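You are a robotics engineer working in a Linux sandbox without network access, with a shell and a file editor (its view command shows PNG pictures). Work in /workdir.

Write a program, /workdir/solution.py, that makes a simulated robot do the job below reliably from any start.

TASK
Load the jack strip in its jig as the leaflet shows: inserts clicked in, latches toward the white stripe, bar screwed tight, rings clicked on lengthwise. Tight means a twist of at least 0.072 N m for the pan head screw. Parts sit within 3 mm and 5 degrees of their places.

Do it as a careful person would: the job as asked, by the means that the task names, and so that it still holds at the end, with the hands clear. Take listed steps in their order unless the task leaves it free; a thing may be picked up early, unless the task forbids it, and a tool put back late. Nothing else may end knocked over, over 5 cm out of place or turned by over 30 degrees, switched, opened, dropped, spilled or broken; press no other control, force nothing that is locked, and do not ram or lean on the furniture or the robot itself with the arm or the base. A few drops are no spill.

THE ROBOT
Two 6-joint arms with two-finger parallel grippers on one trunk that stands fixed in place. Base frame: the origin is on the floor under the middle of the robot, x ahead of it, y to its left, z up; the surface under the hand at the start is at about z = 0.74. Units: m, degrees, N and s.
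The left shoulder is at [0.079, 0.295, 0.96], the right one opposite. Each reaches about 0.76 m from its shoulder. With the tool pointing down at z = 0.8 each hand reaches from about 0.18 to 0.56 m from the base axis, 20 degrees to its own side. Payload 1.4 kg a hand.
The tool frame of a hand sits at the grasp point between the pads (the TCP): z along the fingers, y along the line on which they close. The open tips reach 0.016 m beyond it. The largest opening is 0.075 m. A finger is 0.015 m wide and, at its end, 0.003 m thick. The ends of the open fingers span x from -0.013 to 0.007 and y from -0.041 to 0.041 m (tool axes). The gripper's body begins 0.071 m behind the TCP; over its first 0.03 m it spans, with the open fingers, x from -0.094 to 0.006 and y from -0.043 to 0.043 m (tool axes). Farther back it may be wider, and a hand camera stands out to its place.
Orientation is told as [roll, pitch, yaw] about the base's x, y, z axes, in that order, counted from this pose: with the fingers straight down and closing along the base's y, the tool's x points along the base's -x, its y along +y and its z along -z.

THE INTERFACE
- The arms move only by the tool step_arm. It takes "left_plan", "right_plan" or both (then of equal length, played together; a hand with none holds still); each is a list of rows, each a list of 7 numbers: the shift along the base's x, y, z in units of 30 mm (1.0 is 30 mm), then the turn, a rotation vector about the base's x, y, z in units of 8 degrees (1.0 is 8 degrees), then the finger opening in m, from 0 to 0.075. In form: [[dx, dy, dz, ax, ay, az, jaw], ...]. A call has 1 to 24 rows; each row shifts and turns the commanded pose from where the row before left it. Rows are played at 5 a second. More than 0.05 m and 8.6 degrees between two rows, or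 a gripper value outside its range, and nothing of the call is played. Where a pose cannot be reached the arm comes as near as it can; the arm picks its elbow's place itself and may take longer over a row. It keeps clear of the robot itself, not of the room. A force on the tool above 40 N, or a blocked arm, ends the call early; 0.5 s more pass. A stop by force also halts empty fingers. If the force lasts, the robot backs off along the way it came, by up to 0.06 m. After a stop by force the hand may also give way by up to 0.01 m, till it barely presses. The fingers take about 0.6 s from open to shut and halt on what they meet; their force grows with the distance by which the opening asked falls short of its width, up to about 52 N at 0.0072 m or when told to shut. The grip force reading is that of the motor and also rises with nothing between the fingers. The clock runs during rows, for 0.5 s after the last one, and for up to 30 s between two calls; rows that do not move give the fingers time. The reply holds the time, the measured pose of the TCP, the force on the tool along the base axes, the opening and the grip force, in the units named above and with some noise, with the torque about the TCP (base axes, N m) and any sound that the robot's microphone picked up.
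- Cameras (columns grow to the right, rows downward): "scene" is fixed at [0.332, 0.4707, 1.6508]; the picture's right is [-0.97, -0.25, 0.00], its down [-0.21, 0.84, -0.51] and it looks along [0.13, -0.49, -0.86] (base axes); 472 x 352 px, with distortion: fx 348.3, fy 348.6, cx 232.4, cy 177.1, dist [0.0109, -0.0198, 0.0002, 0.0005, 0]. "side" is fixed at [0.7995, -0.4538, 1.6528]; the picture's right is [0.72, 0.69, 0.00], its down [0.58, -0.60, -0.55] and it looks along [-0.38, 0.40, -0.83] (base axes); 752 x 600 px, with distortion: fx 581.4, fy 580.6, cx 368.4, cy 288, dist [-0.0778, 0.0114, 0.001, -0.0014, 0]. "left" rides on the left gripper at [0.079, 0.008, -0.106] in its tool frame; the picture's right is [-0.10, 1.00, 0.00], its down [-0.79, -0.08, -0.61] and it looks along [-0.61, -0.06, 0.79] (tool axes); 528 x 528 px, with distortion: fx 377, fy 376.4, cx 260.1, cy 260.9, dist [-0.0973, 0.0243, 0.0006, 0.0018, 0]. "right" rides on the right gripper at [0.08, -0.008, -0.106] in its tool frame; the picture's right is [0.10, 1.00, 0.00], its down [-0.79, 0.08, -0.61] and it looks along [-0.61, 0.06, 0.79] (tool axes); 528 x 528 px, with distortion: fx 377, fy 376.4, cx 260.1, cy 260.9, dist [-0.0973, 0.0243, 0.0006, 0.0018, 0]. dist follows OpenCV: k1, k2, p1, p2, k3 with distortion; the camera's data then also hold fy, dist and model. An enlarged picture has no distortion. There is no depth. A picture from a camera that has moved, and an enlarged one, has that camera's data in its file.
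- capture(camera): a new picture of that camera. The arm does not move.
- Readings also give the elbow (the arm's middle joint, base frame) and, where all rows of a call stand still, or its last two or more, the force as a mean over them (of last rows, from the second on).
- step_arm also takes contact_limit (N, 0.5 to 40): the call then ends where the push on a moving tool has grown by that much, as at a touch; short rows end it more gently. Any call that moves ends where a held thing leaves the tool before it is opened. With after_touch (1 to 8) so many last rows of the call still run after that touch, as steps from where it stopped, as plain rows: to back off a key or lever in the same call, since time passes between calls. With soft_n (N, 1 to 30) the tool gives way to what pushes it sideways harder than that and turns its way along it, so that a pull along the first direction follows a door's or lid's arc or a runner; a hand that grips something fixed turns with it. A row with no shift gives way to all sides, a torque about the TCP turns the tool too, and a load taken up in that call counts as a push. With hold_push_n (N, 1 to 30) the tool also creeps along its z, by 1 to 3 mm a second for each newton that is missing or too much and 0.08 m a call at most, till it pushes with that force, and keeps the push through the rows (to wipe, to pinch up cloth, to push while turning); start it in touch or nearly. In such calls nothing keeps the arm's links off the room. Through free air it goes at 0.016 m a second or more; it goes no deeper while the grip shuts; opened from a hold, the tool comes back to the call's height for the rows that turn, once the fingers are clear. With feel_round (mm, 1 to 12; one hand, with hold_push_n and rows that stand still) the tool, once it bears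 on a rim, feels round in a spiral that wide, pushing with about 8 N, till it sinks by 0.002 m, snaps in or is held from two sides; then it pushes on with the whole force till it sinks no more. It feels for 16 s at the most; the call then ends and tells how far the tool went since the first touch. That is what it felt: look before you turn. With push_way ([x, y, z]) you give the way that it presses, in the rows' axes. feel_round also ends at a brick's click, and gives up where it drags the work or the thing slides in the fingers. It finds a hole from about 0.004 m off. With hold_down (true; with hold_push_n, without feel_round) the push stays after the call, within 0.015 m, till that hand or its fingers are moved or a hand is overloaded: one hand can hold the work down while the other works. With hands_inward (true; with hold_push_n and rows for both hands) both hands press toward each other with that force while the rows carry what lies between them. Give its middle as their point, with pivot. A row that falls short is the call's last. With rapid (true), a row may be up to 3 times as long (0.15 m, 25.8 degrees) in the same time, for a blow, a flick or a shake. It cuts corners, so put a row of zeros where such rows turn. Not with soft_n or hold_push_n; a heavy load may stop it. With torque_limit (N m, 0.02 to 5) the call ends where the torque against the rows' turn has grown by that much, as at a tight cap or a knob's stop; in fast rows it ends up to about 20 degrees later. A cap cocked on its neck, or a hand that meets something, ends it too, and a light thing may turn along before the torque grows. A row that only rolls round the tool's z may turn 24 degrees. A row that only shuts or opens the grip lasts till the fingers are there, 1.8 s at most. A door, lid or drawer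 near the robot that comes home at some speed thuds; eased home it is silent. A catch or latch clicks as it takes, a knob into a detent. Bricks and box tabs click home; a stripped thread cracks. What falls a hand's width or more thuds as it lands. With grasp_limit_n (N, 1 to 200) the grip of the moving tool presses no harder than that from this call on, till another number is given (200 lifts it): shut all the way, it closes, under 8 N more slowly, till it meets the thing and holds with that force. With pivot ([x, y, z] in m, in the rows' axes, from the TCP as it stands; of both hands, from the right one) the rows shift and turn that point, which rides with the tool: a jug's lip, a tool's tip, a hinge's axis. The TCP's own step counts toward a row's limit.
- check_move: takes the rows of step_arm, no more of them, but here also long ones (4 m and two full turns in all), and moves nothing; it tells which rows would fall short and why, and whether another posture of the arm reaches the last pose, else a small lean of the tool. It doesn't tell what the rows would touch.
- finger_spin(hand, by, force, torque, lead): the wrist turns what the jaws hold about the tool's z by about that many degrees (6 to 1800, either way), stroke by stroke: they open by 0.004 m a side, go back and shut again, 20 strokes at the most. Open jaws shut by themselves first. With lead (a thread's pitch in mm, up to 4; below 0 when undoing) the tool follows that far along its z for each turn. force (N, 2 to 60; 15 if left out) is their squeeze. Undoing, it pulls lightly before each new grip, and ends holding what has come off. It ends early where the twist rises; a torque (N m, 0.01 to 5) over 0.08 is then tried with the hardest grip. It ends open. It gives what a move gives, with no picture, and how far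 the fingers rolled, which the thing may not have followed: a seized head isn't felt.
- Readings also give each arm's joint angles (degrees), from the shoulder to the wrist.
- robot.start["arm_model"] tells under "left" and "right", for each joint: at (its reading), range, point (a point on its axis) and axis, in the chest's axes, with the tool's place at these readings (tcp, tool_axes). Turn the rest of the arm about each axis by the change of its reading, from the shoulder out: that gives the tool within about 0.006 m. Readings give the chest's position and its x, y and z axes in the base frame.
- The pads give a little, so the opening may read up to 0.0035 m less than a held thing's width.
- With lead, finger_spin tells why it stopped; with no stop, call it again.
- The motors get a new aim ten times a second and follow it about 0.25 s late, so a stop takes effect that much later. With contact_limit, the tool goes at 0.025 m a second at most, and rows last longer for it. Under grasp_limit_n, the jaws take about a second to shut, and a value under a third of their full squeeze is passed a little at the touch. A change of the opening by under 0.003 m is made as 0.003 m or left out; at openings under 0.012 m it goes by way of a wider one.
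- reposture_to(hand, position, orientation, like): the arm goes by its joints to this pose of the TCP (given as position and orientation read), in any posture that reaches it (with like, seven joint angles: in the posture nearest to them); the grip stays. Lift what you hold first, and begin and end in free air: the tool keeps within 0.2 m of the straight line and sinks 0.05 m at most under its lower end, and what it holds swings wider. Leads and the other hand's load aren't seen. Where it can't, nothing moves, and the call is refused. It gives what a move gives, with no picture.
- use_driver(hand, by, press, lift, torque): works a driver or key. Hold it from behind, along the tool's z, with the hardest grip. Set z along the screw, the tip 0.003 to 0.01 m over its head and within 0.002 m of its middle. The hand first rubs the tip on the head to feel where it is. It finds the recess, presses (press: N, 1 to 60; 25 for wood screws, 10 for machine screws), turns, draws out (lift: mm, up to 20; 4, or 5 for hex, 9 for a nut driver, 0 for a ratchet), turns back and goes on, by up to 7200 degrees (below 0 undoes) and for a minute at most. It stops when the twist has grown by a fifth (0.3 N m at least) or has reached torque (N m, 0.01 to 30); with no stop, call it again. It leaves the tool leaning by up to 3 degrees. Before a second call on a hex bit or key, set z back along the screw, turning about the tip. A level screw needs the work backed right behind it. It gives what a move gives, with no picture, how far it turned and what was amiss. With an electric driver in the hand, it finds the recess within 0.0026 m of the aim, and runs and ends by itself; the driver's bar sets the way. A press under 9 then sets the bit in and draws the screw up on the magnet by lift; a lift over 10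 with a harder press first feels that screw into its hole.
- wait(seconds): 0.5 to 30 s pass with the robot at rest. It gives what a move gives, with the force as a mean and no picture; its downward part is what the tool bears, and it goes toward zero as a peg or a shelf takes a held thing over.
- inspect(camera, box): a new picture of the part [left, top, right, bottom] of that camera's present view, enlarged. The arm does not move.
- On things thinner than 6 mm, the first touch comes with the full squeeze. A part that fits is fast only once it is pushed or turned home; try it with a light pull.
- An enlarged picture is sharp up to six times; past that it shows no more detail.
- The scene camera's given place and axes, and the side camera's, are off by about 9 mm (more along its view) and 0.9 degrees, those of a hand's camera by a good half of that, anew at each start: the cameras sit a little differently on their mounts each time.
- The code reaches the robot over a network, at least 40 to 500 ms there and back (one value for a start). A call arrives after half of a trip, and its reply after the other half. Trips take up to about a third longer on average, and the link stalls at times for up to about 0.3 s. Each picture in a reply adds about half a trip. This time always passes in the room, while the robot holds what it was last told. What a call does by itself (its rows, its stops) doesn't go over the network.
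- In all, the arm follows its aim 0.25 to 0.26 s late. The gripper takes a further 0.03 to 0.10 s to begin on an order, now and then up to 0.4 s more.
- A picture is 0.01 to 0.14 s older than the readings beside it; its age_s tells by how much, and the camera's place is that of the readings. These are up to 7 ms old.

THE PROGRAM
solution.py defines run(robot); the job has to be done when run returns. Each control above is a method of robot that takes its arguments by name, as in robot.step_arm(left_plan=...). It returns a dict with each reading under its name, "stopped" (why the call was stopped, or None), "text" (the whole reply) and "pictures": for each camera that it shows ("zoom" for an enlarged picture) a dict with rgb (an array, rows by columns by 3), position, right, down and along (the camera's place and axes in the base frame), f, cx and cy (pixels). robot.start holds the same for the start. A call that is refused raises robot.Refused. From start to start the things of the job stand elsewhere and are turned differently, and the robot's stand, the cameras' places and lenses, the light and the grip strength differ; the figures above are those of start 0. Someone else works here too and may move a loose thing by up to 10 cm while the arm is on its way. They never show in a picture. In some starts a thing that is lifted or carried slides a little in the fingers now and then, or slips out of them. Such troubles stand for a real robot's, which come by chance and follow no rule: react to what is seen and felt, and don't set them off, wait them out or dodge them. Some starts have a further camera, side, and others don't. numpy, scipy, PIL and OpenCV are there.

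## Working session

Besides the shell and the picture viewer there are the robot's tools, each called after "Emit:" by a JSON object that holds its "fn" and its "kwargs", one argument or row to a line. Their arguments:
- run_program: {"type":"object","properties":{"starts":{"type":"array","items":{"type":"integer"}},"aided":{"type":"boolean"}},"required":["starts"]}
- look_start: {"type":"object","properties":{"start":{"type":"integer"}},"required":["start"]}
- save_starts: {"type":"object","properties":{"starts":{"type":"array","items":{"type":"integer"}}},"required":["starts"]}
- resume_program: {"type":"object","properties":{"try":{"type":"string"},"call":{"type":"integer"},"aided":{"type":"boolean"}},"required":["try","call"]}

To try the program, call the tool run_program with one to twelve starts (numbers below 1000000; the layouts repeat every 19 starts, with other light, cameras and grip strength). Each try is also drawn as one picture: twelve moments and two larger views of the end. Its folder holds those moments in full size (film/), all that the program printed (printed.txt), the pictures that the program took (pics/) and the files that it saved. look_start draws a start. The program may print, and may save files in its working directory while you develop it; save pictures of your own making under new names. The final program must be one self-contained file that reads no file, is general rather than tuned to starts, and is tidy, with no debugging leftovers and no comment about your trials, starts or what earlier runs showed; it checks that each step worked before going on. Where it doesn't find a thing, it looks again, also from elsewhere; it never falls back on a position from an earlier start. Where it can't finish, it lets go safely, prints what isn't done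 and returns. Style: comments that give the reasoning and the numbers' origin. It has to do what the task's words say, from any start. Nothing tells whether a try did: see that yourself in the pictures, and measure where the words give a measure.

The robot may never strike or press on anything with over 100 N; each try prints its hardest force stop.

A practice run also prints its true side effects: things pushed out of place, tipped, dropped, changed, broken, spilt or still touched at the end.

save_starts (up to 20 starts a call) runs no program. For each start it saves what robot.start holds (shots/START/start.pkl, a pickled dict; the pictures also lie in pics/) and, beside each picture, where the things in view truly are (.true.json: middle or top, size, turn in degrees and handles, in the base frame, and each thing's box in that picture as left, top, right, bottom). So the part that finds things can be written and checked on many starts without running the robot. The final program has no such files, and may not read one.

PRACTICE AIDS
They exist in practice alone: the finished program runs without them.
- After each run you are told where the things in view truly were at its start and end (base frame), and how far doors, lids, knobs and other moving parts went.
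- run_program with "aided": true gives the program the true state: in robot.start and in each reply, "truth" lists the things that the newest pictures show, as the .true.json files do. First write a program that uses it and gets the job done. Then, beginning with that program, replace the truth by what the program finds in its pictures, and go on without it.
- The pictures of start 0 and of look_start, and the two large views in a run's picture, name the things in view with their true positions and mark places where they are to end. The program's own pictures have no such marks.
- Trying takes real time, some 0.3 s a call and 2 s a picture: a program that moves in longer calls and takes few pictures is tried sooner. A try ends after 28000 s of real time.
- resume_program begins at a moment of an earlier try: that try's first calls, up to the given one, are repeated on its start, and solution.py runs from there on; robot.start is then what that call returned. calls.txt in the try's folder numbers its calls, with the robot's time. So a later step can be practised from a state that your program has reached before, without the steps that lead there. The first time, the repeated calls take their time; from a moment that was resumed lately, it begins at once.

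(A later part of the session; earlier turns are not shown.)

```bash
cd /workdir && cat src/85_hands.py; cat dev/t11.py; cat dev/e20.py
```

```text
# ---------------------------------------------------------------------------
# Handling: picking up, lining up, setting down
# ---------------------------------------------------------------------------

PAD_GIVE = 4.2 * MM  # the opening reads up to 3.5 mm less than a held thing's width
IN_HOLE = spread((0.4, 0.4, 1), (8, 8, 1))   # how loose a screw stands in a hole


def along_axes(frame, deviations):
    """The covariance for standard deviations along and about a frame's axes."""
    axes = np.kron(np.eye(2), frame[:3, :3])
    return axes @ np.diag(deviations ** 2) @ axes.T


def pieces_of(things, origin):
    """The pieces of several things, as seen from one frame."""
    return [Piece(carry(inverse(origin) @ frame, piece.points) / MM, PAINTS[piece.paint])
            for shape, frame in things for piece in shape.pieces]


def settled(picture, thing, guess, loose, others):
    """The best of several fits that start along the line on which a picture tells the least."""
    way = guess[:3, 1] if thing.kind == "bar" else unit(guess[:3, 3] - picture.eye)
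    return max((Fit(picture, thing.shape, shift(*step * MM * way) @ guess, loose, others, (12, 6, 3))
                for step in (-4, -2, 0, 2, 4)), key=lambda fit: fit.score)


def leaning(picture, thing, guess, degrees, loose, others):
    """The best fit of a thing that may lean any way by some degrees and be 4 mm off."""
    steps = np.radians(np.linspace(-degrees, degrees, 5))
    guesses = [guess @ pose(turn([about_x, about_y, 0])) for about_x in steps for about_y in steps]
    return best_fit(picture, thing.shape, guesses, picture.span(guess[:3, 3], 4 * MM), loose, others, tries=5)


def between_pads(picture, thing, tool, hold, others):
    """The likeliest fit of a thing that was last known to be held so."""
    guess, round_ = tool @ hold, thing.kind == "screw"
    loose = along_axes(tool, spread((2, 0.7, 2), 6 if round_ else (2, 4, 2)))
    if thing.kind == "bar":   # the flat pads tell the roll of so thin a thing better than pictures do
        loose = along_axes(guess, spread((0.7, 2, 2), (4, 0.05, 2)))
    slid = slide(picture, thing.shape, guess, picture.span(guess[:3, 3], 8 * MM), others)[0]
    fits = [settled(picture, thing, start, loose, others) for start in (guess, slid)]
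    if max(fit.score for fit in fits) < 0.55 and thing.kind != "bar":
        fits.append(leaning(picture, thing, guess, 14, loose, others))
    # Flat faces seldom swivel, and a false swivel of 14 degrees can gain 0.1 by hiding faint edges.
    per_radian = 0.1 if round_ else 0.5
    return max(fits, key=lambda fit: fit.score - per_radian * np.linalg.norm(gap(fit.frame, guess)[3:]))


class Hands(Bench):
    # --- close looks

    def close_up(self, arm, thing, extra):
        if thing is self.held:
            self.check_grip(self.busy)
            thing.frame = self.busy.tool @ self.hold
        picture = arm.look(thing.middle, thing.shape.size + extra)
        if arm is self.watcher:
            picture.blinds.append((make_hand(self.busy.opening), self.busy.tool))
        return picture

    def tie(self, arm, thing, extra=0.06):
        """Ties the arm to the strip by a picture of what is round a thing. Returns that picture."""
        picture, shape = self.close_up(arm, thing, extra), self.strip.shape
        # The strip's play in its jig looks like a roll of a degree or more, so the calibration's roll is kept.
        others, loose = self.others(self.strip), spread(3, (0.3, 0.02, 0.3))
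        fit = Fit(picture, shape, np.eye(4), loose, others, (24, 10, 4))
        if fit.score < CLEAR:
            wider = best_fit(picture, shape, [np.eye(4)], picture.span(thing.middle, 8 * MM), loose, others)
            fit = max(fit, wider, key=lambda fit: fit.score)
        # The long edges match anywhere along the strip, so the short ones get their chance further on.
        fit = max([fit] + [Fit(picture, shape, np.eye(4), loose, others, start=fit.frame @ shift(y=along * MM))
                           for along in (-7, -3, 3, 7)],
                  key=lambda fit: fit.score - 3 * abs(fit.frame[1, 3]))
        noted('tie', picture, 'strip', fit.frame, fit.score, others, moved=str(gap(fit.frame @ thing.frame, thing.frame)[:3] * 1e3))  #DEV
        if fit.score > FAINT:
            arm.anchor(fit.frame)
            picture.camera = inverse(fit.frame) @ picture.camera
            picture.blinds = [(shape, inverse(fit.frame) @ frame) for shape, frame in picture.blinds]
            numbered(arm, DEV['pics'][picture.number]['data'], picture)  #DEV
        return picture

    def spot_holder(self, arm, holder):
        """Measures a holder and what stands in it as one: together they tell their distance much better."""
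        group = [thing for thing in self.things if holder in (thing, thing.base)]
        whole = copy.copy(holder)
        whole.shape = Shape(pieces_of(group, holder.frame))
        picture, others = self.close_up(arm, holder, 0.01), self.others(*group)
        guesses = [shift(*step * MM * unit(holder.middle - picture.eye)) @ holder.frame for step in range(-12, 13, 6)]
        fit = best_fit(picture, whole.shape, guesses, picture.span(holder.middle, 12 * MM), at_rest(6, 3), others)
        fit = settled(picture, whole, fit.frame, at_rest(4, 3), others)
        noted('holder', picture, holder.kind, fit.frame, fit.score, others, moved=str(gap(fit.frame, holder.frame) * U))  #DEV
        if convincing(fit, holder):
            change = fit.frame @ inverse(holder.frame)
            for thing in group:
                thing.frame = change @ thing.frame

    def spot(self, arm, thing):
        """Measures anew a thing that should be near where it is known to be. Tells whether it is."""
        others = self.others(thing)
        if thing.base not in (None, self.strip):
            self.spot_holder(arm, thing.base)
        picture = self.tie(arm, thing) if thing.base is self.strip else None
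        if picture is None or thing.kind == "screw":
            picture = self.close_up(arm, thing, 0.01 if thing.base else min(2 * thing.shape.size, 0.06))
        if thing.kind == "bar":
            fit = settled(picture, thing, thing.frame, spread((3, 3, 1), (1, 1, 1)), others)
        elif thing.kind == "screw" and thing.base:
            fit = leaning(picture, thing, thing.frame, 12, IN_HOLE, others)
        elif thing.base:
            fit = Fit(picture, thing.shape, thing.frame, spread(0.7, 2), others, (16, 8, 4))
        else:
            loose = at_rest(4, 10, thing.askew)
            fit = best_fit(picture, thing.shape, [thing.frame], picture.span(thing.middle, 15 * MM), loose, others)
            fit = settled(picture, thing, fit.frame, loose, others)
        noted('spot', picture, thing.kind, fit.frame, fit.score, self.others(thing), moved=str(gap(fit.frame, thing.frame) * U))  #DEV
        if convincing(fit, thing):
            thing.frame = fit.frame
            self.check_latch(picture, thing)
        return convincing(fit, thing)

    def spot_bar(self, arm, bar):
        """Only a view of both ends tells where the bar's middle is."""
        self.vantage(arm, bar.middle, 0.26, (heading(bar.frame) + 90) % 180 - 90)
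        picture = self.close_up(arm, bar, 0.06)
        guesses = [bar.frame @ shift(y=along * MM) for along in (-20, -10, 0, 10, 20)]
        fit = best_fit(picture, bar.shape, guesses, 20, at_rest(4, 3), self.others(bar), tries=5)
        noted('bar', picture, 'bar', fit.frame, fit.score, self.others(bar), moved=str(gap(fit.frame, bar.frame) * U))  #DEV
        if convincing(fit, bar):
            bar.frame = fit.frame

    def see_held(self, arm, picture=None):
        """Measures how the thing sits in the fingers: it may have slid or swivelled between the pads."""
        thing, others = self.held, self.others(self.held)
        if picture is None or thing.kind == "screw":
            picture = self.close_up(arm, thing, 0.02)
        tool = picture.camera @ inverse(arm.mount)
        fit = between_pads(picture, thing, tool, self.hold, others)
        noted('held', picture, thing.kind, fit.frame, fit.score, others, moved=str(gap(inverse(tool) @ fit.frame, self.hold) * U), at=str((inverse(tool) @ fit.frame)[:3, 3] * 1e3))  #DEV
        # The grip shows that it is there, so a faint fit will do if it lies where it was expected.
        if convincing(fit, thing) or np.linalg.norm(gap(fit.frame, tool @ self.hold)[:3]) < 10 * MM * fit.score:
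            hold = inverse(tool) @ fit.frame
            if thing.kind == "screw":   # a turn about its own axis means nothing
                hold = hold @ spin(Z, np.degrees(gap(self.hold, hold)[3:] @ hold[:3, 2]))
            self.hold = hold

    def side_view(self, thing):
        """A hand's own camera looks along the bar and the rings, and so tells their place along the strip
        only to 3 mm. This is their fit in a picture by the other hand, which sees them from the side."""
        picture = self.tie(self.watch(thing.middle), thing, max(0.2 - thing.shape.size, 0.02))
        loose = along_axes(spin(Z, yaw_of(self.busy.tool)), spread((3, 0.15, 2), (0.05, 2, 0.2)))
        fit = max((Fit(picture, thing.shape, thing.frame, loose, self.others(thing), (12, 6, 3),
                       shift(y=along * MM) @ thing.frame) for along in (-6, -3, 0, 3, 6)), key=lambda fit: fit.score)
        noted('side', picture, thing.kind, fit.frame, fit.score, self.others(thing), moved=str(gap(fit.frame, thing.frame) * U))  #DEV
        return fit

    # --- picking up

    def read_latch(self, arm, insert):
        """The latch shows best from the insert's sides."""
        for side in (0, 180):
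            self.vantage(arm, insert.middle, 0.17, (heading(insert.frame) + side + 270) % 360 - 180)
            self.spot(arm, insert)

    def hover(self, thing, route):
        """Brings the best hand over a thing and measures it from there. Returns the arm, the grip and its width."""
        for attempt in range(4):   # a close look may change the best grip
            cost, arm, tool, width = route.taking(thing.frame)
            log('take', thing.kind, cost, arm.side, width * 1e3, Rotation.from_matrix(tool[:3, :3] @ FINGERS_DOWN).as_euler('xyz', degrees=True).round())  #DEV
            if np.isinf(cost):
                raise Trouble("no hand can get a grip on it")
            grip = inverse(thing.frame) @ tool
            if thing.kind == "bar":
                self.spot_bar(arm, thing)
                tool = thing.frame @ grip
            self.travel(arm, shift(z=HOVER) @ tool, jaw=width + 2 * ROOMY)
            if not self.spot(arm, thing):
                self.lose(thing, "it is no longer where it was seen")
            if thing.kind in INSERT_TOPS and thing.sure < 1.5 and not attempt:   # a clear look gives 3 to 5
                self.read_latch(arm, thing)
            elif np.linalg.norm(gap(thing.frame @ grip, tool)[3:]) < 0.3 and arm.reaches([thing.frame @ grip], 0):
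                return arm, grip, width
        raise Trouble("it can't be made out well enough")

    def pick(self, thing, route):
        """Takes a thing and lifts it."""
        arm, grip, width = self.hover(thing, route)
        tool = thing.frame @ grip
        arm.move(shift(z=10 * MM) @ tool, pace=10)
        arm.correct(tool, pace=5)
        arm.settle(tool, (1.5, 0.8, 1.0) if thing.base else (2.0, 2.0, 1.5))
        if thing.kind == "screw" and thing.base:
            tool = self.centre_on_head(arm, thing, tool)
        log('at grip', gap(arm.tool, tool) * U)  #DEV
        if np.linalg.norm(gap(arm.tool, tool)[:3]) > 5 * MM:
            raise Trouble("something is in the fingers' way")
        self.pinch(arm, width)
        log('gripped', gap(arm.tool, tool) * U)  #DEV
        if not width - PAD_GIVE < arm.opening < width + 2 * MM:
            raise Trouble("the grip missed it")
        thing.base = None
        self.held, self.width = thing, width
        self.hold = self.squeezed(inverse(arm.tool) @ thing.frame, inverse(grip))
        arm.move(shift(z=HOVER) @ tool, pace=6)
        self.see_held(arm)

    def centre_on_head(self, arm, screw, tool):
        """Jaws that shut 1 mm off its middle tip a screw by 7 degrees, and the joints' play is more than that."""
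        for _ in range(3):
            picture = self.close_up(arm, screw, 0.01)
            fit = leaning(picture, screw, screw.frame, 12, IN_HOLE, self.others(screw))
            noted('head', picture, 'screw', fit.frame, fit.score, self.others(screw), at=str(carry(inverse(arm.tool) @ fit.frame, HEAD_MIDDLE) * 1e3), goal=str(carry(inverse(tool) @ fit.frame, HEAD_MIDDLE) * 1e3))  #DEV
            if convincing(fit, screw):
                tool = tool @ shift(y=carry(inverse(tool) @ fit.frame, HEAD_MIDDLE)[1])
            if abs(carry(inverse(tool), arm.tool[:3, 3])[1]) < 0.4 * MM:
                break
            arm.settle(tool, (1.5, 0.4, 1.0))
        return tool

    def check_grip(self, arm):
        if self.held and arm.opening < self.width - PAD_GIVE:
            self.held.frame = arm.tool @ self.hold
            self.lose(self.held, "it slipped out of the fingers")

    def lose(self, thing, why):
        self.things.remove(thing)
        self.held, self.lost = None, thing
        raise Trouble(why)

    @staticmethod
    def pinch(arm, width):
        """Shuts the jaws on a width; on a small round thing more gently, by aiming only 5 mm inside it."""
        arm.grip(width - 5 * MM if width < 10 * MM else 0, rest=3)

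    @staticmethod
    def squeezed(hold, planned):
        """The pads centre a thing and turn it flat between them; the rest of its offset stays."""
        return stepped(planned, gap(hold, planned) * (1, 0, 1, 0, 1, 0))

    # --- putting down

    def miss(self, arm, goal, in_view=False):
        """How far the held thing is from a frame over the strip. Where it is in view, its hold is measured anew."""
        picture = self.tie(arm, self.held)
        if in_view:
            self.see_held(arm, picture)
        if self.held.kind in ("bar", "ring"):
            self.held.frame = arm.tool @ self.hold
            fit = self.side_view(self.held)
            if fit.score > FAINT:
                arm.anchor(shift(*gap(self.held.frame, fit.frame)[:3]))
                self.hold = inverse(arm.tool) @ fit.frame
        log('miss', gap(arm.tool @ self.hold, goal) * U)  #DEV
        return gap(arm.tool @ self.hold, goal)

    def line_up(self, arm, goal, within, in_view):
        """Brings the held thing to a frame over the strip."""
        for _ in range(6):
            if (abs(self.miss(arm, goal, in_view)) < within).all():
                break
            arm.correct(goal @ inverse(self.hold), pace=8)

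    def offer(self, arm, target, depth):
        """Holds the thing just over a place on the strip that it enters depth deep."""
        points = np.vstack([hand_cloud(arm, arm.opening), carry(self.hold, self.held.shape.cloud(3 * MM))])
        # The first look is from where even an error of 7 mm would touch nothing.
        high = max(6 * MM - self.ground().room([target @ inverse(self.hold)], points, [7])[0, 0], depth + 10 * MM)
        degrees = {"screw": 2.5, "bar": (0.6, 1.5, 0.4)}.get(self.held.kind, 0.8)
        arm.clicked = False
        self.travel(arm, shift(z=high) @ target @ inverse(self.hold))
        self.line_up(arm, shift(z=high) @ target, spread((1.2, 1.2, 3), degrees), True)
        arm.rise(depth + 4 * MM - high, pace=5)
        self.line_up(arm, shift(z=depth + 4 * MM) @ target, spread((0.8, 0.8, 2), degrees), self.held.kind not in INSERT_TOPS)

    def land(self, arm, target, depth):
        """Lowers the held thing onto its hole; aiming 5 mm below the rim presses with about 7 N. Returns the miss."""
        for _ in range(3):
            arm.rise(depth - 5 * MM - gap(arm.tool @ self.hold, target)[2], pace=2)
            miss = self.miss(arm, target)
            log('over', miss * U)  #DEV
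            if miss[2] < depth + 0.8 * MM or arm.clicked:
                return miss
            if miss[2] > depth + 5 * MM:
                break
            # It can't rest above the rim. So the pictures erred where they tell the least: along the line of sight.
            frame = arm.tool @ self.hold
            sight = frame[:3, 3] - carry(arm.tool, arm.mount[:3, 3])
            self.hold = inverse(arm.tool) @ shift(*sight * (depth - miss[2]) / sight[2]) @ frame
            arm.rise(miss[2] - depth + 9 * MM, pace=3)
            self.line_up(arm, shift(z=depth + 4 * MM) @ target, spread((0.8, 0.8, 2), 2.5), False)
        raise Trouble("it landed on something")

    def lower(self, arm, target, depth, entered):
        """Lowers the held thing, and works it toward its hole till the miss passes a test. Tells whether it did."""
        miss, nudges = self.land(arm, target, depth), 0
        for _ in range(7):
            if arm.clicked or entered(miss) or nudges == 3:
                break
            way = -miss * (1, 1, 0, 0, 0, 1)
            # Beyond its hole's chamfer, friction holds a thing better than the soft arm can drag it: it has to hop.
            if not nudges and abs(miss[:2]).max() > 0.9 * MM and miss[2] > depth - 0.7 * MM:
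                log('HOP')  #DEV
                aim, up = stepped(arm.aim, damped(way)), shift(z=gap(arm.tool, arm.aim)[2] + 7 * MM)
                arm.play(arm.postures([up @ arm.aim, up @ aim, aim])[0], pace=2.5)
            else:
                arm.move(shift(z=-1.5 * MM) @ stepped(arm.aim, way), pace=1)
                nudges += 1
            miss = self.miss(arm, target)
            log('over', miss * U)  #DEV
        return arm.clicked or entered(miss)

    def set_down(self, arm, target):
        tool = target @ inverse(self.hold)
        self.travel(arm, shift(z=15 * MM) @ tool)
        arm.correct(shift(z=5 * MM) @ tool, pace=10)
        arm.correct(shift(z=-4 * MM) @ tool, pace=3)   # the soft arm presses with about 1.4 N for each millimetre
        self.let_go(arm, ROOMY)

    def let_go(self, arm, spare):
        """Opens the jaws and lifts them clear."""
        if self.held:
            self.held.frame = arm.tool @ self.hold
        self.held = None
        tool = arm.tool
        arm.grip(arm.opening + MM + 2 * spare, rest=2)
        self.back_off(arm, tool)

    @staticmethod
    def back_off(arm, tool):
        arm.correct(shift(z=4 * MM) @ tool, pace=4)
        arm.correct(shift(z=HOVER) @ tool, pace=8)
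        arm.reset_aim()


from w import *
import time
def perches():
    up=shift(z=NEST/2*MM)
    return [np.eye(4),up@up]+[up@spin(axis,s*np.degrees(NEST/L)) for axis,L in ((X,240),(Y,44)) for s in (-1,1)]
def strip_in_jig(picture,mounted):
    loaded=Shape(SHAPES['plate'].pieces+pieces_of(mounted,np.eye(4)))
    jig=best_fit(picture,SHAPES['jig'],[np.eye(4)],picture.span(np.zeros(3),8*MM),spread(4,0.3),[(loaded,np.eye(4))])
    fits=[Fit(picture,loaded,jig.frame@p,spread((2,2,0.3),(0.1,1,1)),[(SHAPES['jig'],jig.frame)],(16,8,4)) for p in perches()]
    return jig,fits
for a in sys.argv[1:]:
    s,n=a.split(':');R=Run('021_start'+s)
    if n=='w': n=[f for f in R.fits if f['tag']=='side'][0]['pic']-1
    elif n=='r': n=[f for f in R.fits if f['tag']=='side'][-1]['pic']-1
    n=int(n);p=R.pic(n)
    f=[f for f in R.fits if f['pic']<=n and f['tag']=='tie'][-1]
    mounted=[(SHAPES[k],T) for k,T in f['others'] if abs(T[0,3])<1e-6 and abs(T[1,3])<.12]
    t=time.time();jig,fits=strip_in_jig(p,mounted);b=max(fits,key=lambda f:f.score)
    print(a,n,len(mounted),'jig %.2f'%jig.score,np.array([f.score for f in fits]),gap(inverse(jig.frame)@b.frame,np.eye(4))*U,'%.1fs'%(time.time()-t))
_leaflet = leaflet
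def leaflet():
    return [s for s in _leaflet() if s.kind in ("bar", "ring") or "port 5" in s.name or "port 8" in s.name]
_push = Job.push
Job.push = staticmethod(lambda arm, steps: _push(arm, steps if steps > 6 else 1))
```

```bash
cd /workdir && cat src/40_vision.py; cat ed.py build.py; cat dev/l.sh; cat dev/nm.py; cat dev/st.py
```

```text
# ---------------------------------------------------------------------------
# Fitting shapes to pictures by their edges
# ---------------------------------------------------------------------------

def tones(rgb):
    """Log brightness and two log colour ratios: differences in them survive a change of light."""
    r, g, b = np.moveaxis(np.log(np.asarray(rgb, np.float32) + 20), -1, 0)   # 20 tames dark grain
    return np.stack([(r + g + b) / 3, r - g, (r + g) / 2 - b], -1).astype(np.float32)


PAINT_TONES = tones(list(COLOURS.values()))


class Picture:
    """A picture without distortion, its camera's frame, and the (shape, frame) of what blocks its view."""

    def __init__(self, data, camera, blinds=()):
        self.rgb, self.f = data["rgb"], data["f"]
        self.centre = np.array([data["cx"], data["cy"]])
        self.size = np.array(self.rgb.shape[1::-1])
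        self.tones = tones(cv2.GaussianBlur(self.rgb.astype(np.float32), (0, 0), 0.7))
        self.camera, self.blinds = camera, list(blinds)

    @property
    def eye(self):
        return self.camera[:3, 3]

    def pixels(self, points):
        seen = carry(inverse(self.camera), points)
        return seen[..., :2] / np.maximum(seen[..., 2:], 1e-3) * self.f + self.centre

    def span(self, point, length):
        """How many pixels a length covers at a point."""
        return length * self.f / np.linalg.norm(point - self.eye)

    def holds(self, pixels):
        return (pixels > 3).all(-1) & (pixels < self.size - 4).all(-1)

    def rays(self, pixels):
        flat = (np.asarray(pixels, float) - self.centre) / self.f
        return unit(np.concatenate([flat, np.ones_like(flat[..., :1])], -1)) @ self.camera[:3, :3].T

    def places(self, pixels, height):
        """Where the rays through pixels cross a level plane."""
        rays = self.rays(pixels)
        return self.eye + rays * (height - self.eye[2]) / np.minimum(rays[..., 2:], -1e-3)

    def sample(self, pixels):
        return cv2.remap(self.tones, pixels.astype(np.float32), None, cv2.INTER_LINEAR,
                         borderMode=cv2.BORDER_REPLICATE)


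def cast_all(things, origin, rays):
    """Distance, paint and normal where rays first meet any of the (shape, frame) things."""
    distance, paint, normal = np.full(len(rays), 9.0), np.zeros(len(rays), int), np.zeros((len(rays), 3))
    for shape, frame in things:
        d, p, n = shape.cast(carry(inverse(frame), origin), rays @ frame[:3, :3])
        first = d < distance
        distance[first], paint[first], normal[first] = d[first], p[first], n[first]
    return distance, paint, normal


class Outline:
    """Points on those edges of a shape that a picture should show, given what else is in view."""

    def __init__(self, picture, shape, frame, others=(), spacing=5.0):
        ends = picture.pixels(carry(frame, shape.edges))
        counts = np.minimum(np.linalg.norm(ends[:, 1] - ends[:, 0], axis=1) / spacing + 0.6, 600).astype(int)
        edge = np.repeat(np.arange(len(counts)), counts)
        share = (np.arange(len(edge)) - (np.cumsum(counts) - counts)[edge] + 0.5) / counts[edge]
        points = shape.edges[edge, 0] + share[:, None] * (shape.edges[edge, 1] - shape.edges[edge, 0])
        seen = carry(frame, points)
        pixels = picture.pixels(seen)
        inside = picture.holds(pixels)
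        edge, points, seen, pixels = edge[inside], points[inside], seen[inside], pixels[inside]
        ahead = seen + 1e-4 * unit(shape.edges[edge, 1] - shape.edges[edge, 0]) @ frame[:3, :3].T
        across = unit(picture.pixels(ahead) - pixels)[:, ::-1] * (1, -1)
        # One ray at the point tells whether it is hidden, one to each side what meets there.
        rays = picture.rays(np.vstack([pixels, pixels - 0.4 * across, pixels + 0.4 * across]))
        distance, paint, normal = cast_all([(shape, frame), *others, *picture.blinds], picture.eye, rays)
        distance, paint, normal = distance.reshape(3, -1), paint.reshape(3, -1), normal.reshape(3, -1, 3)
        border = paint[1] != paint[2]
        crease = (normal[1] * normal[2]).sum(1) < 0.8
        keep = (distance[0] > np.linalg.norm(seen - picture.eye, axis=1) - 0.1 * MM) & (border | crease)
        keep &= (paint != PAINTS.index("unknown")).all(0)
        self.points, self.pixels, self.across = points[keep], pixels[keep], across[keep]
        # A mirroring face may be lighter or darker than its neighbour, but is hardly ever the same.
        shiny, white, steel, table = ((paint[1:, keep] == PAINTS.index(name)).any(0)
                                      for name in ("shiny", "white", "steel", "table"))
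        self.border = border[keep] | shiny
        self.either_way = shiny | (table & (white | steel))   # in shadow these two are darker than the table
        self.edge = edge[keep]  #DEV
        self.change = unit(PAINT_TONES[paint[2, keep]] - PAINT_TONES[paint[1, keep]])

    def evidence(self, slopes, chosen=slice(None)):
        """From 0 to 1: how much colour slopes across the outline (chosen points x places x 3) look like it."""
        strength = np.linalg.norm(slopes, axis=-1)
        agreement = np.einsum("npc,nc->np", slopes, self.change[chosen]) / (strength + 1e-6)
        # A crease shows only as the light happens to fall, so it counts less than a change of colour.
        weight = np.where(self.border[chosen, None], np.clip(0.25 + 1.25 * agreement, 0, 1),
                          0.5 * (slopes[..., 0] / (strength + 1e-6)) ** 2)
        return np.maximum(weight, self.either_way[chosen, None]) * strength / (strength + 0.12)

    def profiles(self, picture, reach):
        """Offsets in pixels across the outline, and the evidence for an edge at each."""
        offsets = np.arange(-reach - 1, reach + 1.01, 0.5)
        line = self.pixels[:, None] + offsets[:, None] * self.across[:, None]
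        along = (self.across[:, ::-1] * (1, -1))[:, None]
        values = sum(picture.sample(line + k * along) for k in (-1.5, 0, 1.5)) / 3
        slopes = values[:, 4:] - values[:, :-4]
        # Only the crest of a slope is an edge: without this a strong edge would be several pixels wide.
        strength = np.linalg.norm(slopes, axis=-1)
        crest = strength / (cv2.dilate(strength, np.ones((1, 7), np.uint8)) + 1e-6)
        return offsets[2:-2], self.evidence(slopes) * crest ** 6


class Fit:
    """The frame near a guess at which a shape's edges lie on those of a picture.

    loose holds the guess's standard deviations along and about the world's axes, or is their
    covariance. score is the mean evidence on the colour borders, weight the inverse covariance
    that the picture alone gives.
    """

    def __init__(self, picture, shape, guess, loose, others=(), reaches=(10, 4), start=None):
        self.frame = guess if start is None else start
        self.score, self.count, self.weight = 0.0, 0, np.zeros((6, 6))
        for reach in reaches:
            self.outline = Outline(picture, shape, self.frame, others)
            if self.outline.border.sum() < 8:
                self.score = 0.0
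                return
            self._settle(picture, guess, np.linalg.inv(loose if loose.ndim == 2 else np.diag(loose ** 2)), reach)

    def _settle(self, picture, guess, prior, reach):
        outline = self.outline
        offsets, evidence = outline.profiles(picture, reach)
        # Each point is drawn to the edges near it; "near" narrows from round to round.
        for width in np.geomspace(reach / 2, 0.7, 12):
            now = ((picture.pixels(carry(self.frame, outline.points)) - outline.pixels) * outline.across).sum(1)
            nearness = np.exp(-0.5 * ((offsets - now[:, None]) / width) ** 2)
            pull = evidence ** 2 * nearness
            total = pull.sum(1) + 1e-9
            miss = pull @ offsets / total - now
            trust = total / (total + 0.3)
            seen = carry(inverse(picture.camera) @ self.frame, outline.points)
            slope = np.c_[outline.across, -(outline.across * seen[:, :2]).sum(1) / seen[:, 2]]
            slope = slope * (picture.f / seen[:, 2:]) @ picture.camera[:3, :3].T
            jacobian = np.c_[slope, np.cross(outline.points @ self.frame[:3, :3].T, slope)]
            # Neighbouring points err together, so each counts as if it were good to 3 widths only.
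            weighted = jacobian.T * trust / (3 * width) ** 2
            self.weight = weighted @ jacobian
            step = np.linalg.solve(self.weight + prior, weighted @ miss + prior @ gap(guess, self.frame))
            self.frame = stepped(self.frame, step)
        self.support = (evidence * np.exp(-0.5 * ((offsets - now[:, None]) / 1.2) ** 2)).max(1)
        self.score = self.support[outline.border].mean()
        self.count = int(outline.border.sum())


def slide(picture, shape, guess, reach, others=()):
    """The guess moved across the line of sight, by up to reach pixels, to where it matches best."""
    outline = Outline(picture, shape, guess, others, spacing=8.0)
    chosen = np.flatnonzero(outline.border)
    if len(chosen) < 8:
        return guess, 0.0
    chosen = chosen[np.linspace(0, len(chosen) - 1, min(len(chosen), 250)).astype(int)]
    stride = max(1.5, reach / 16)
    steps = np.arange(-(reach // stride), reach // stride + 1) * stride
    moves = np.array(list(itertools.product(steps, steps)))
    soft = cv2.GaussianBlur(picture.tones, (0, 0), 0.5 * stride)
    places = outline.pixels[chosen, None] + moves
    side = stride * outline.across[chosen, None]
    before, after = (cv2.remap(soft, (places + k * side).astype(np.float32), None, cv2.INTER_LINEAR,
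                               borderMode=cv2.BORDER_REPLICATE) for k in (-1, 1))
    scores = outline.evidence(after - before, chosen).mean(0)
    middle = outline.pixels[chosen].mean(0)
    old, new = picture.rays([middle, middle + moves[scores.argmax()]])
    distance = np.linalg.norm(carry(guess, outline.points[chosen].mean(0)) - picture.eye)
    return shift(*(new - old) * distance) @ guess, scores.max()


def sub(f,a,b,n=1):
    import glob
    f=glob.glob('/workdir/src/%s*'%f)[0] if len(f)<4 else f
    s=open(f).read();assert a in s,('missing',a);assert n!=1 or s.count(a)==1,('multiple',a);open(f,'w').write(s.replace(a,b))
def between(f,a,b,new):
    import glob
    f=glob.glob('/workdir/src/%s*'%f)[0]
    s=open(f).read();i=s.index(a);j=s.index(b,i+1) if b else len(s);open(f,'w').write(s[:i]+new+s[j:])
import sys,glob
# build.py [final | dev/eN.py]
a=sys.argv[1] if len(sys.argv)>1 else ''
t=''.join(open(f).read() for f in sorted(glob.glob('/workdir/src/*.py')))
if a=='final': t=''.join(l for l in t.splitlines(True) if not l.rstrip().endswith('#DEV'))
elif a: t+=open(a).read()
compile(t,'solution.py','exec');open('/workdir/solution.py','w').write(t);print(t.count('\n'),'lines')
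#!/bin/bash
# l.sh run from to [grep]
awk -v a=$2 -v b=$3 '{c=substr($2,2)+0} c>=a&&c<=b' /workdir/runs/$1/log.txt | grep -E "${4:-.}" | sed -E "s/'stopped in.*//; s/np.float64//g; s/ +/ /g; s/^ ?[0-9.]+ //" | cut -c1-${W:-220}
import sys,glob,re,collections
for d in sorted(sum((glob.glob('/workdir/runs/'+a) for a in sys.argv[1:]),[])):
    L=open(d+'/log.txt').read().split('\n');step='';out=[];n=0
    for i,l in enumerate(L):
        if ' STEP ' in l: step=' '.join(l.split()[4:]).replace('insert in port ','')
        m=re.search(r'c(\d+) +TRUE jack strip \[(.*)\] (\S+) (\S+)',l)
        if m:
            p=eval(m[2]);t=float(m[4])
            if p[2]>0.7855 or t>=3:
                mv=next(x for x in L[i:] if ' mv ' in x or ' fit ' in x)
                kind='turn' if 'torque_limit' in mv else 'feel' if 'hold_push' in mv else 'look' if ' fit ' in mv else 'r'+mv.split()[4]
                out.append('c%s %s %s z%d t%d'%(m[1],step,kind,round((p[2]-.784)*1e3),t))
    print(d.split('/')[-1],len(out),'; '.join(out[:7]))
import sys,glob,re,numpy as np
np.set_printoptions(suppress=True,precision=1,linewidth=200)
def vec(l,k): return np.array(re.findall(r'\[([^\]]*)\]',l)[k].replace(',',' ').split(),float)
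for d in sorted(glob.glob('/workdir/runs/'+sys.argv[1])):
    L=[l for l in open(d+'/log.txt') if 'TRUE' not in l];out={'l':[],'r':[]};res={}
    for i,l in enumerate(L):
        if 'RESULT' in l: res[l.split()[-1]]=res.get(l.split()[-1],0)+1
        if 'torque_limit' in l and 'stopped' not in l:
            a,b=vec(L[i-1],0),vec(l,0);tips=float(L[i-2].split()[-1])
            out[l.split()[3]].append([*(b-a),a[2]-tips-16,b[2]-tips-16,vec(l,2)[2],vec(L[i+2],0)[2]-b[2] if ' mv ' in L[i+2] else 0])
    for k,v in out.items():
        if v: v=np.array(v);print(d[-2:],k,len(v),'mean dxyz,z0,z1,Fz,drop',v.mean(0),'max|dx| %.1f max dz %.1f min dz %.1f'%(abs(v[:,0]).max(),v[:,2].max(),v[:,2].min()),res if k=='r' else '')
```

```bash
cd /workdir/dev && grep -n "STEP\|TROUBLE" ../runs/021_start58/log.txt | head -40; grep -n "TRUE jack\|TRUE strip" ../runs/021_start58/log.txt | tail -20
```

```text
159: 198.3 c84 STEP the blue insert in port 1 0
262: 314.9 c136 STEP the blue insert in port 4 0
321: 362.7 c164 STEP the blue insert in port 7 0
403: 434.6 c204 STEP the red insert in port 6 0
501: 535.8 c252 STEP the yellow insert in port 2 0
604: 630.1 c300 STEP the yellow insert in port 9 0
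714: 705.8 c350 STEP the green insert in port 5 0
839: 818.1 c410 STEP the green insert in port 10 0
911: 884.3 c446 STEP the white insert in port 3 0
998: 960.4 c485 STEP the white insert in port 8 0
1066:1017.4 c515 STEP the bar 0
1145:1095.7 c554 STEP the left screw 0
2116:1710.8 c939 TROUBLE it fell out of its hole
2117:1710.8 c939 STEP the left screw 1
2319:2006.3 c1036 TROUBLE it landed on something
2320:2006.3 c1036 STEP the left screw 2
2382:2048.1 c1067 TROUBLE it landed on something
2383:2048.1 c1067 STEP the left screw 3
2517:2154.6 c1147 TROUBLE it landed on something
2518:2154.6 c1147 STEP the left screw 4
3789:3017.9 c1701 TROUBLE it does not get tight
3790:3017.9 c1701 STEP the left screw 5
3913:3166.0 c1777 TROUBLE it fell out of its hole
3914:3166.0 c1777 STEP the left screw 6
3935:3221.6 c1792 TROUBLE no hand can get a grip on it
3936:3221.6 c1792 STEP the left screw 7
4056:3538.5 c1863 TROUBLE no hand can get a grip on it
4057:3538.5 c1863 STEP the left screw 8
4204:3864.0 c1945 TROUBLE no hand can get a grip on it
4205:3864.0 c1945 STEP the left screw 9
4323:4144.5 c2016 TROUBLE no hand can get a grip on it
2649:2177.2 c1164   TRUE jack strip [0.503, 0.0, 0.788] -91.00 11
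2665:2177.2 c1166   TRUE jack strip [0.503, 0.0, 0.788] -91.00 12
2714:2199.4 c1180   TRUE jack strip [0.504, 0.0, 0.788] -91.00 10
2758:2225.9 c1198   TRUE jack strip [0.504, 0.0, 0.788] -91.00 11
2798:2254.9 c1215   TRUE jack strip [0.503, -0.001, 0.788] -91.00 12
2856:2301.2 c1240   TRUE jack strip [0.503, -0.001, 0.788] -91.00 11
2917:2325.8 c1255   TRUE jack strip [0.505, 0.0, 0.788] -91.00 9
2931:2331.1 c1258   TRUE jack strip [0.505, 0.0, 0.788] -91.00 8
2946:2337.3 c1263   TRUE jack strip [0.504, 0.0, 0.788] -92.00 9
3061:2423.6 c1318   TRUE jack strip [0.502, 0.0, 0.789] -91.00 14
3107:2447.6 c1333   TRUE jack strip [0.503, 0.0, 0.788] -90.00 11
3122:2448.9 c1334   TRUE jack strip [0.503, 0.0, 0.788] -90.00 13
3201:2499.8 c1365   TRUE jack strip [0.501, 0.0, 0.789] -90.00 17
3211:2500.9 c1366   TRUE jack strip [0.504, 0.0, 0.788] -90.00 11
3255:2541.0 c1392   TRUE jack strip [0.504, -0.001, 0.788] -90.00 11
3604:2853.5 c1596   TRUE jack strip [0.503, 0.0, 0.788] -90.00 12
3692:2925.3 c1642   TRUE jack strip [0.503, 0.0, 0.789] -90.00 14
4067:3556.8 c1866   TRUE jack strip [0.505, 0.0, 0.788] -90.00 11
4078:3558.3 c1867   TRUE jack strip [0.504, 0.0, 0.788] -90.00 12
4175:3765.2 c1926   TRUE jack strip [0.505, 0.0, 0.788] -90.00 12
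```

```bash
cd /workdir/dev && python3 nm.py '021_start58' | cut -c1-400; grep -n "TRUE jack" ../runs/021_start58/log.txt | awk -F'[][]' '{split($2,a,","); if (a[3]>0.7865) print}' | head -3; python3 st.py '021*'
```

```text
021_start58 60 c511 white 8 0 r2 z2 t1; c644 left screw 0 turn z5 t2; c645 left screw 0 r3 z4 t2; c653 left screw 0 turn z4 t2; c656 left screw 0 r8 z4 t2; c683 left screw 0 turn z7 t4; c684 left screw 0 r3 z4 t2
1324:1247.6 c644   TRUE jack strip [0.505, 0.0, 0.789] -91.00 2
1337:1249.3 c645   TRUE jack strip [0.505, 0.0, 0.788] -90.00 2
1364:1263.8 c653   TRUE jack strip [0.506, 0.0, 0.788] -91.00 2
47 l 32 mean dxyz,z0,z1,Fz,drop [ 0.9 -0.3  0.2  0.4  0.6  0.8  0.1] max|dx| 2.1 max dz 2.2 min dz -1.4 
47 r 33 mean dxyz,z0,z1,Fz,drop [-0.2 -0.8 -0.4  0.4 -0.1  0.8  0.1] max|dx| 1.5 max dz 0.3 min dz -1.1 {'turned': 65, 'resisted': 6, 'empty': 1}
48 l 31 mean dxyz,z0,z1,Fz,drop [ 1.4 -0.4  0.1  0.7  0.8  0.6 -0.2] max|dx| 2.7 max dz 1.6 min dz -1.1 
48 r 28 mean dxyz,z0,z1,Fz,drop [-0.9 -0.5 -0.9  0.1 -0.8  1.6  0. ] max|dx| 2.5 max dz -0.3 min dz -2.0 {'turned': 59, 'resisted': 6, 'empty': 1}
49 l 36 mean dxyz,z0,z1,Fz,drop [ 1.7 -0.8  0.3  0.5  0.8  1.3 -0.4] max|dx| 3.2 max dz 1.3 min dz -1.4 
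49 r 31 mean dxyz,z0,z1,Fz,drop [-2.  -1.  -0.3  0.5  0.1  0.8  0. ] max|dx| 2.9 max dz 0.4 min dz -0.9 {'turned': 66, 'failed': 1, 'resisted': 6}
50 l 31 mean dxyz,z0,z1,Fz,drop [ 0.9 -0.5  0.3  0.5  0.8  0.6 -0. ] max|dx| 2.4 max dz 1.1 min dz -1.4 
50 r 31 mean dxyz,z0,z1,Fz,drop [-0.2 -0.5 -0.3  0.3  0.   0.4 -0. ] max|dx| 1.4 max dz 0.3 min dz -1.0 {'turned': 62, 'resisted': 7}
51 l 26 mean dxyz,z0,z1,Fz,drop [ 1.1  0.1  0.1  0.5  0.7  0.7 -0.1] max|dx| 3.1 max dz 0.8 min dz -1.3 
51 r 29 mean dxyz,z0,z1,Fz,drop [-1.3 -0.3 -0.4  0.3 -0.1  0.5  0.2] max|dx| 2.4 max dz 0.0 min dz -0.9 {'turned': 55, 'resisted': 11}
52 l 28 mean dxyz,z0,z1,Fz,drop [ 1.4 -0.8  0.2  0.6  0.8  1.  -0.2] max|dx| 2.8 max dz 1.3 min dz -0.8 
52 r 31 mean dxyz,z0,z1,Fz,drop [-1.  -0.4 -0.5  0.4 -0.1  0.6 -0.1] max|dx| 2.1 max dz 0.3 min dz -1.3 {'turned': 59, 'resisted': 6}
53 l 33 mean dxyz,z0,z1,Fz,drop [0.9 0.3 0.1 0.5 0.7 0.2 0.1] max|dx| 2.3 max dz 1.4 min dz -1.0 
53 r 31 mean dxyz,z0,z1,Fz,drop [-0.2 -0.3 -0.7  0.4 -0.3  0.7 -0.1] max|dx| 1.3 max dz 0.0 min dz -1.7 {'turned': 64, 'resisted': 7}
54 l 32 mean dxyz,z0,z1,Fz,drop [ 1.2 -0.3  0.4  0.3  0.7  0.6  0.2] max|dx| 3.0 max dz 1.1 min dz -0.5 
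54 r 31 mean dxyz,z0,z1,Fz,drop [-0.6 -0.4 -0.8  0.4 -0.4  0.9 -0.1] max|dx| 1.4 max dz -0.1 min dz -1.8 {'turned': 63, 'resisted': 6}
55 l 31 mean dxyz,z0,z1,Fz,drop [ 2.  -1.1  0.3  0.4  0.7  0.6 -0.2] max|dx| 3.4 max dz 1.0 min dz -0.5 
55 r 29 mean dxyz,z0,z1,Fz,drop [-0.8 -0.6 -0.6  0.4 -0.2  0.8 -0. ] max|dx| 2.3 max dz 0.2 min dz -1.5 {'turned': 60, 'resisted': 8}
57 l 31 mean dxyz,z0,z1,Fz,drop [ 1.7 -0.2  0.   0.5  0.5  0.7 -0. ] max|dx| 3.0 max dz 1.1 min dz -1.4 
57 r 29 mean dxyz,z0,z1,Fz,drop [-0.7 -0.7 -0.5  0.3 -0.2  1.3 -0. ] max|dx| 2.2 max dz 0.2 min dz -1.2 {'turned': 60, 'resisted': 8}
58 l 38 mean dxyz,z0,z1,Fz,drop [ 4.2 -1.3  2.3  1.4  3.7  4.1  0.3] max|dx| 11.4 max dz 6.8 min dz -2.6 
```

```bash
cd /workdir/dev && W=200 ./l.sh 021_start58 600 660 "mv|stroke|RESULT|NECK|turned|jack" | head -90
```

```text
c600 mv l 2 [ 0.2 116. 57. ] lag [-1.2 0.1 3.9 -0.1 -0.1 0. ] F [0.5 1.4 5. ] T [0.08, 0.0, 0.03] jaw 7.90 37.50 
c601 mv l 3 [ 3.1 115. 56.8] lag [ 1.8 -1. 3.5 -0.8 -0.6 0. ] F [-0.1 -0.1 3.9] T [0.06, 0.04, 0.01] jaw 20.90 0.00 
c602 mv l 1 [ 2.6 114.4 57.5] lag [ 3.2 -2.1 0.8 -0.7 -0.9 0.4] F [-4.7 1.6 0.5] T [-0.01, -0.03, -0.01] jaw 20.90 0.00 
c603 mv l 3 [ -2.3 116.5 78.1] lag [-0.4 -0.8 -1.8 -0.4 0.1 0.1] F [ 8. -0.7 -2.1] T [-0.05, 0.02, 0.02] jaw 20.90 0.10 
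c604 mv l 0 [ -2.4 116.4 77.7] lag [-0.1 -0.1 -0.4 -0. 0.1 0.1] F [ 0. 0. -0.9] T [-0.03, 0.03, -0.01] jaw 20.90 0.10 reset 
c607 mv l 11 [ -0.7 112.9 71.6] lag [-0.6 0.8 2.3 -0.4 -0.1 -0.2] F [-0.3 1.2 1.6] T [0.0, 0.05, -0.03] jaw 14.90 0.00 
c608 mv l 0 [ -0.6 113. 72. ] lag [ 0.1 0.1 0.4 -0.1 0. 0.1] F [-0.7 0.2 -0.3] T [0.04, 0.01, 0.04] jaw 14.90 0.10 reset 
c610 NECK 43.78
c611 mv l 3 [ -0.2 112.4 65. ] lag [-0.7 0.4 2.6 -0.1 0. 0.1] F [-0.6 0.3 0.8] T [0.02, 0.03, -0.03] jaw 14.90 0.10 
c612 mv l 8 [ -0.5 111.5 60.7] lag [-0.5 -0.4 -0.5 0. 0.1 -0.2] F [-3.2 1.1 -1.6] T [-0.04, 0.0, -0.03] jaw 14.90 0.10 
c613 mv l 1 [ 0.6 111.3 62. ] lag [ 0.4 -0.9 1.7 0.1 0. -0.2] F [-3.8 1.6 -1.1] T [-0.01, -0.04, -0.02] jaw 14.90 0.10 
c614 mv l 1 [ -0.7 111.9 59.6] lag [-0.6 -0.6 1.5 0.1 0.2 -0.3] F [ 1.7 -0.5 1. ] T [0.0, 0.02, -0.01] jaw 14.90 0.00 
c615 mv l 1 [ -1. 111.7 58.9] lag [-1.2 -0.8 1.3 0.1 0.3 -0.4] F [0.7 0. 1. ] T [0.02, 0.04, 0.01] jaw 14.90 0.00 
c615 stroke [-0.96 -0.28 0.12 0.03 0.17 -0.16] 42.78
c616 mv l 4 [ -0.2 111.8 57.9] lag [-0.4 -0.7 0.2 0. -0.1 -0. ] F [ 4.4 -0.8 0.4] T [0.02, 0.04, 0.03] jaw 7.70 39.80 
c617 mv l 9 [ 3.6 111. 59.7] lag [ 3.6 -1. 0.6 0. -1.1 0.8] F [11.3 -3.3 2.7] T [0.06, 0.04, 0.04] jaw 7.70 39.40 {'torque_limit': 0.09} 
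c617 turned [ 3.59 -0.99 0.96 -0. -1.04 0.85]
c618 mv l 3 [ 1.4 111.5 59.6] lag [ 1.4 -0.5 0.6 -0.1 -0.6 0.2] F [-7.6 2.8 0.5] T [0.02, -0.05, -0.02] jaw 14.90 0.10 
c618 RESULT turned
c619 mv l 8 [ 2.9 111.7 61.7] lag [ 2.9 -0.3 0.1 -0.4 -0.9 -0.2] F [-10.1 3.2 -0.2] T [-0.03, -0.07, 0.0] jaw 14.90 0.00 
c620 mv l 1 [ -0.4 111.3 60.7] lag [ 1.6 -0.8 1.3 -0. -0.1 -0. ] F [-8.9 3.3 0.3] T [-0.09, 0.0, 0.01] jaw 14.90 0.00 
c621 mv l 1 [ -1.8 112.4 59. ] lag [-0. -0.1 0.7 0.1 0.4 0.1] F [ 4.5 -1.4 0.7] T [0.01, 0.06, -0.02] jaw 14.90 0.10 
c622 mv l 1 [ -2.2 112.5 57.5] lag [-1.3 0.3 -0.6 0.2 0.6 0.2] F [ 6. -2.2 -0.8] T [-0.01, 0.09, -0.02] jaw 14.90 0.00 
c623 mv l 1 [ -0.1 112.3 58. ] lag [-0.4 0.2 -0.9 0. 0.2 0.3] F [-5. 2.6 -0.9] T [0.02, -0.04, 0.02] jaw 14.90 0.00 
c624 mv l 1 [ 1.5 111.5 60.8] lag [ 1.2 -0.4 1.4 -0.1 -0.1 0.1] F [-6.1 2.1 -0.8] T [-0.01, -0.03, 0.05] jaw 14.90 0.00 
c624 stroke [ 1.53 -0.52 2. -0.13 -0.35 -0.08] 42.78
c625 mv l 4 [ 0.4 111.9 60.5] lag [ 0.1 -0. 1.1 -0.2 0. 0.1] F [1.1 0.2 0.4] T [0.04, 0.02, 0.0] jaw 7.40 41.50 
c626 TRUE yellow phone jack [0.505, 0.068, 0.778] -90.00 1
c626 TRUE blue data jack [0.505, 0.088, 0.779] -91.00 0
c626 TRUE jack strip [0.505, 0.0, 0.785] -90.00 1
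c626 mv l 9 [ -0.2 111.3 60.4] lag [-0.1 -0.7 1.6 0.1 0.1 0.3] F [ 3.3 -2. 0. ] T [-0.06, -0.04, 0.08] jaw 7.40 40.80 {'torque_limit': 0.09} 
c626 turned [-0.16 -0.74 1.6 0.07 0.08 0.32]
c627 mv l 3 [ 1. 110.4 61.2] lag [ 1. -1.6 2.2 -0.3 -0.5 0.2] F [-10.9 3.2 -1.3] T [-0.03, -0.06, 0.03] jaw 15.60 0.00 
c627 RESULT turned
c628 mv l 8 [ 5.7 110.7 64.7] lag [ 5.7 -1.4 2.9 -0.6 -1.5 0.3] F [-8.5 3.5 -0.1] T [-0.05, -0.02, 0.01] jaw 15.60 0.50 
c629 mv l 2 [ -3.6 111.7 59.9] lag [ 1.1 -1. 3.4 -0.1 -0.3 0. ] F [ 4.1 -0.3 0.1] T [-0.02, 0.04, -0.02] jaw 15.60 0.10 
c630 mv l 1 [ -2.6 112.1 59.7] lag [-0.4 -0.7 3.9 -0. 0.2 0. ] F [-6.2 2. 0.3] T [-0.04, 0.02, 0.0] jaw 15.60 0.20 
c631 mv l 1 [ -1.7 112.2 57.3] lag [-1.1 -0.5 2. 0. 0.4 0.1] F [-2.5 1.4 -0.1] T [-0.02, 0.06, 0.04] jaw 15.60 0.00 
c632 mv l 1 [ -0.9 112.3 57. ] lag [-1.1 -0.3 1. -0. 0.4 0.1] F [-2.4 -0.2 -0.9] T [0.02, 0.05, 0.01] jaw 15.60 0.00 
c633 mv l 1 [ -1.1 112.1 57.5] lag [-1.7 -0.3 0.6 -0. 0.4 0.1] F [ 6.5 -2.5 -0.4] T [-0.04, 0.04, -0.01] jaw 15.60 0.00 
c633 stroke [-1.06 0.13 -1.28 0.02 0.17 0.04] 42.78
c634 mv l 4 [ 0.4 112.9 57.5] lag [-0.2 0.4 0.4 -0.1 -0.1 0.2] F [ 6.5 -2.1 1.7] T [0.01, 0.02, 0.0] jaw 7.70 38.10 
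c635 TRUE blue data jack [0.504, 0.029, 0.777] -90.00 1
c635 TRUE yellow phone jack [0.504, 0.068, 0.777] -90.00 1
c635 TRUE blue data jack [0.504, -0.029, 0.776] -89.00 1
c635 TRUE red alarm jack [0.504, -0.01, 0.777] -89.00 1
c635 TRUE blue data jack [0.504, 0.088, 0.778] -91.00 1
c635 TRUE yellow phone jack [0.504, -0.068, 0.776] -90.00 2
c635 TRUE jack strip [0.504, 0.0, 0.785] -90.00 1
c635 mv l 9 [ 3.3 111.3 60.5] lag [ 3.3 -0.7 1.4 -0. -0.9 0.9] F [ 7.9 -3. -1.7] T [-0.1, 0.05, 0.08] jaw 7.70 38.50 {'torque_limit': 0.09} 
c635 turned [ 3.28 -0.67 1.72 -0.09 -0.83 0.94]
c636 mv l 3 [ 2.1 111.6 61. ] lag [ 2.1 -0.4 2. -0.1 -0.5 0.2] F [1.2 0.4 0.1] T [0.05, -0.02, 0.04] jaw 14.90 0.30 
c636 RESULT turned
c637 mv l 8 [ 7.4 110.7 65.9] lag [ 7.4 -1.4 3.9 -0.5 -2.1 0.6] F [-2.4 1.9 -1.1] T [-0.03, -0.02, -0.04] jaw 14.90 0.50 
c638 mv l 2 [ -3.7 112.5 58.5] lag [ 2.7 -0.2 3.1 0.1 -0.8 0.4] F [-8. 2.5 -0.1] T [0.04, -0.07, -0.01] jaw 14.90 0.50 
c639 mv l 1 [ -2.5 113.3 57.1] lag [ 1.3 0.9 1.7 0.1 -0.4 0.3] F [ 8.3 -3.3 -1.4] T [0.06, 0.0, 0.02] jaw 14.90 0.20 
c640 mv l 1 [ -2.1 112.9 57.6] lag [ 0.2 1.1 1.5 0.3 -0.1 0.3] F [-1.5 0.1 -1.9] T [-0.03, 0.03, -0.01] jaw 14.90 0.10 
c641 mv l 1 [ -1.9 111.5 58.3] lag [-0.6 0.2 1.6 0.2 0.2 0.2] F [ 3.6 -1. 0.4] T [0.0, 0.03, -0.01] jaw 14.90 0.10 
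c642 mv l 1 [ -2.6 111.4 57.4] lag [-2.3 -0.1 0.6 0.3 0.3 0.1] F [ 4.9 -1.3 0.1] T [0.01, 0.03, -0.01] jaw 14.90 0.10 
c642 stroke [-2.56 -0.64 -1.35 0.11 0.38 -0.15] 42.78
c643 TRUE blue data jack [0.504, 0.029, 0.776] -90.00 1
c643 TRUE yellow phone jack [0.504, 0.069, 0.776] -90.00 0
c643 TRUE yellow phone jack [0.504, -0.068, 0.776] -90.00 1
c643 TRUE jack strip [0.504, 0.0, 0.784] -90.00 1
c643 mv l 4 [ -0.9 111. 57.1] lag [-0.6 -0.5 0.1 0.3 -0.3 0.1] F [ 5.5 -1. -1.4] T [-0.02, 0.06, -0.04] jaw 7.70 40.40 
c644 TRUE blue data jack [0.506, 0.029, 0.781] -91.00 2
c644 TRUE yellow phone jack [0.506, 0.068, 0.783] -91.00 2
c644 TRUE blue data jack [0.505, -0.029, 0.779] -90.00 2
c644 TRUE red alarm jack [0.506, -0.01, 0.78] -90.00 2
c644 TRUE blue data jack [0.507, 0.088, 0.784] -91.00 2
c644 TRUE yellow phone jack [0.505, -0.068, 0.778] -91.00 2
c644 TRUE jack strip [0.505, 0.0, 0.789] -91.00 2
c644 mv l 9 [ 2.9 110.7 63.9] lag [ 2.9 -1.3 4.8 0.1 -0.9 0.3] F [ 3.5 -1.4 -3.4] T [-0.06, 0.08, 0.07] jaw 7.70 40.30 {'torque_limit': 0.09} 
c644 turned [ 2.86 -1.31 5.07 0.08 -0.84 0.35]
c645 TRUE blue data jack [0.505, 0.03, 0.781] -90.00 2
c645 TRUE yellow phone jack [0.505, 0.069, 0.782] -90.00 2
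c645 TRUE red alarm jack [0.505, -0.009, 0.78] -90.00 2
c645 TRUE blue data jack [0.506, 0.088, 0.784] -91.00 2
c645 TRUE yellow phone jack [0.505, -0.068, 0.778] -90.00 2
c645 TRUE jack strip [0.505, 0.0, 0.788] -90.00 2
c645 mv l 3 [ 4.9 109.2 65.3] lag [ 4.9 -2.9 6. -0.8 -1.3 0.4] F [ 2.9 -0.6 4.2] T [0.01, -0.01, 0.01] jaw 14.60 0.10 
c645 RESULT turned
c646 TRUE blue data jack [0.505, 0.029, 0.781] -90.00 2
c646 mv l 8 [ 6.3 111.9 67.9] lag [ 6.3 -0.2 6.1 -0.4 -1.6 0.5] F [-4.3 4.1 3.6] T [-0.06, -0.11, -0.01] jaw 14.90 0.20 
c647 TRUE red alarm jack [0.505, -0.01, 0.78] -90.00 2
c647 mv l 2 [ -1.3 111.3 62.8] lag [ 4. -0.8 9.2 -0. -1.3 0.4] F [ 4.3 -0.9 10. ] T [0.04, -0.25, 0.02] jaw 14.60 0.10 
c648 TRUE yellow phone jack [0.505, 0.068, 0.782] -90.00 2
c648 mv l 1 [ -1.2 111.6 62. ] lag [ 3.5 -0.8 11.5 0. -1.2 0.4] F [-6.8 2.7 10.1] T [0.04, -0.25, 0.06] jaw 14.60 0.10 
c649 mv l 1 [ -1.2 111.5 61.4] lag [ 2.9 -1.1 13.1 -0. -1.1 0.4] F [-6.4 3.4 15.7] T [0.12, -0.41, 0.08] jaw 14.60 0.00 
c650 mv l 1 [ -1.1 111.6 61.2] lag [ 2.5 -1.2 14.7 -0.1 -0.7 0.4] F [-5.6 4.2 16.6] T [0.12, -0.4, 0.06] jaw 14.60 0.10 
```

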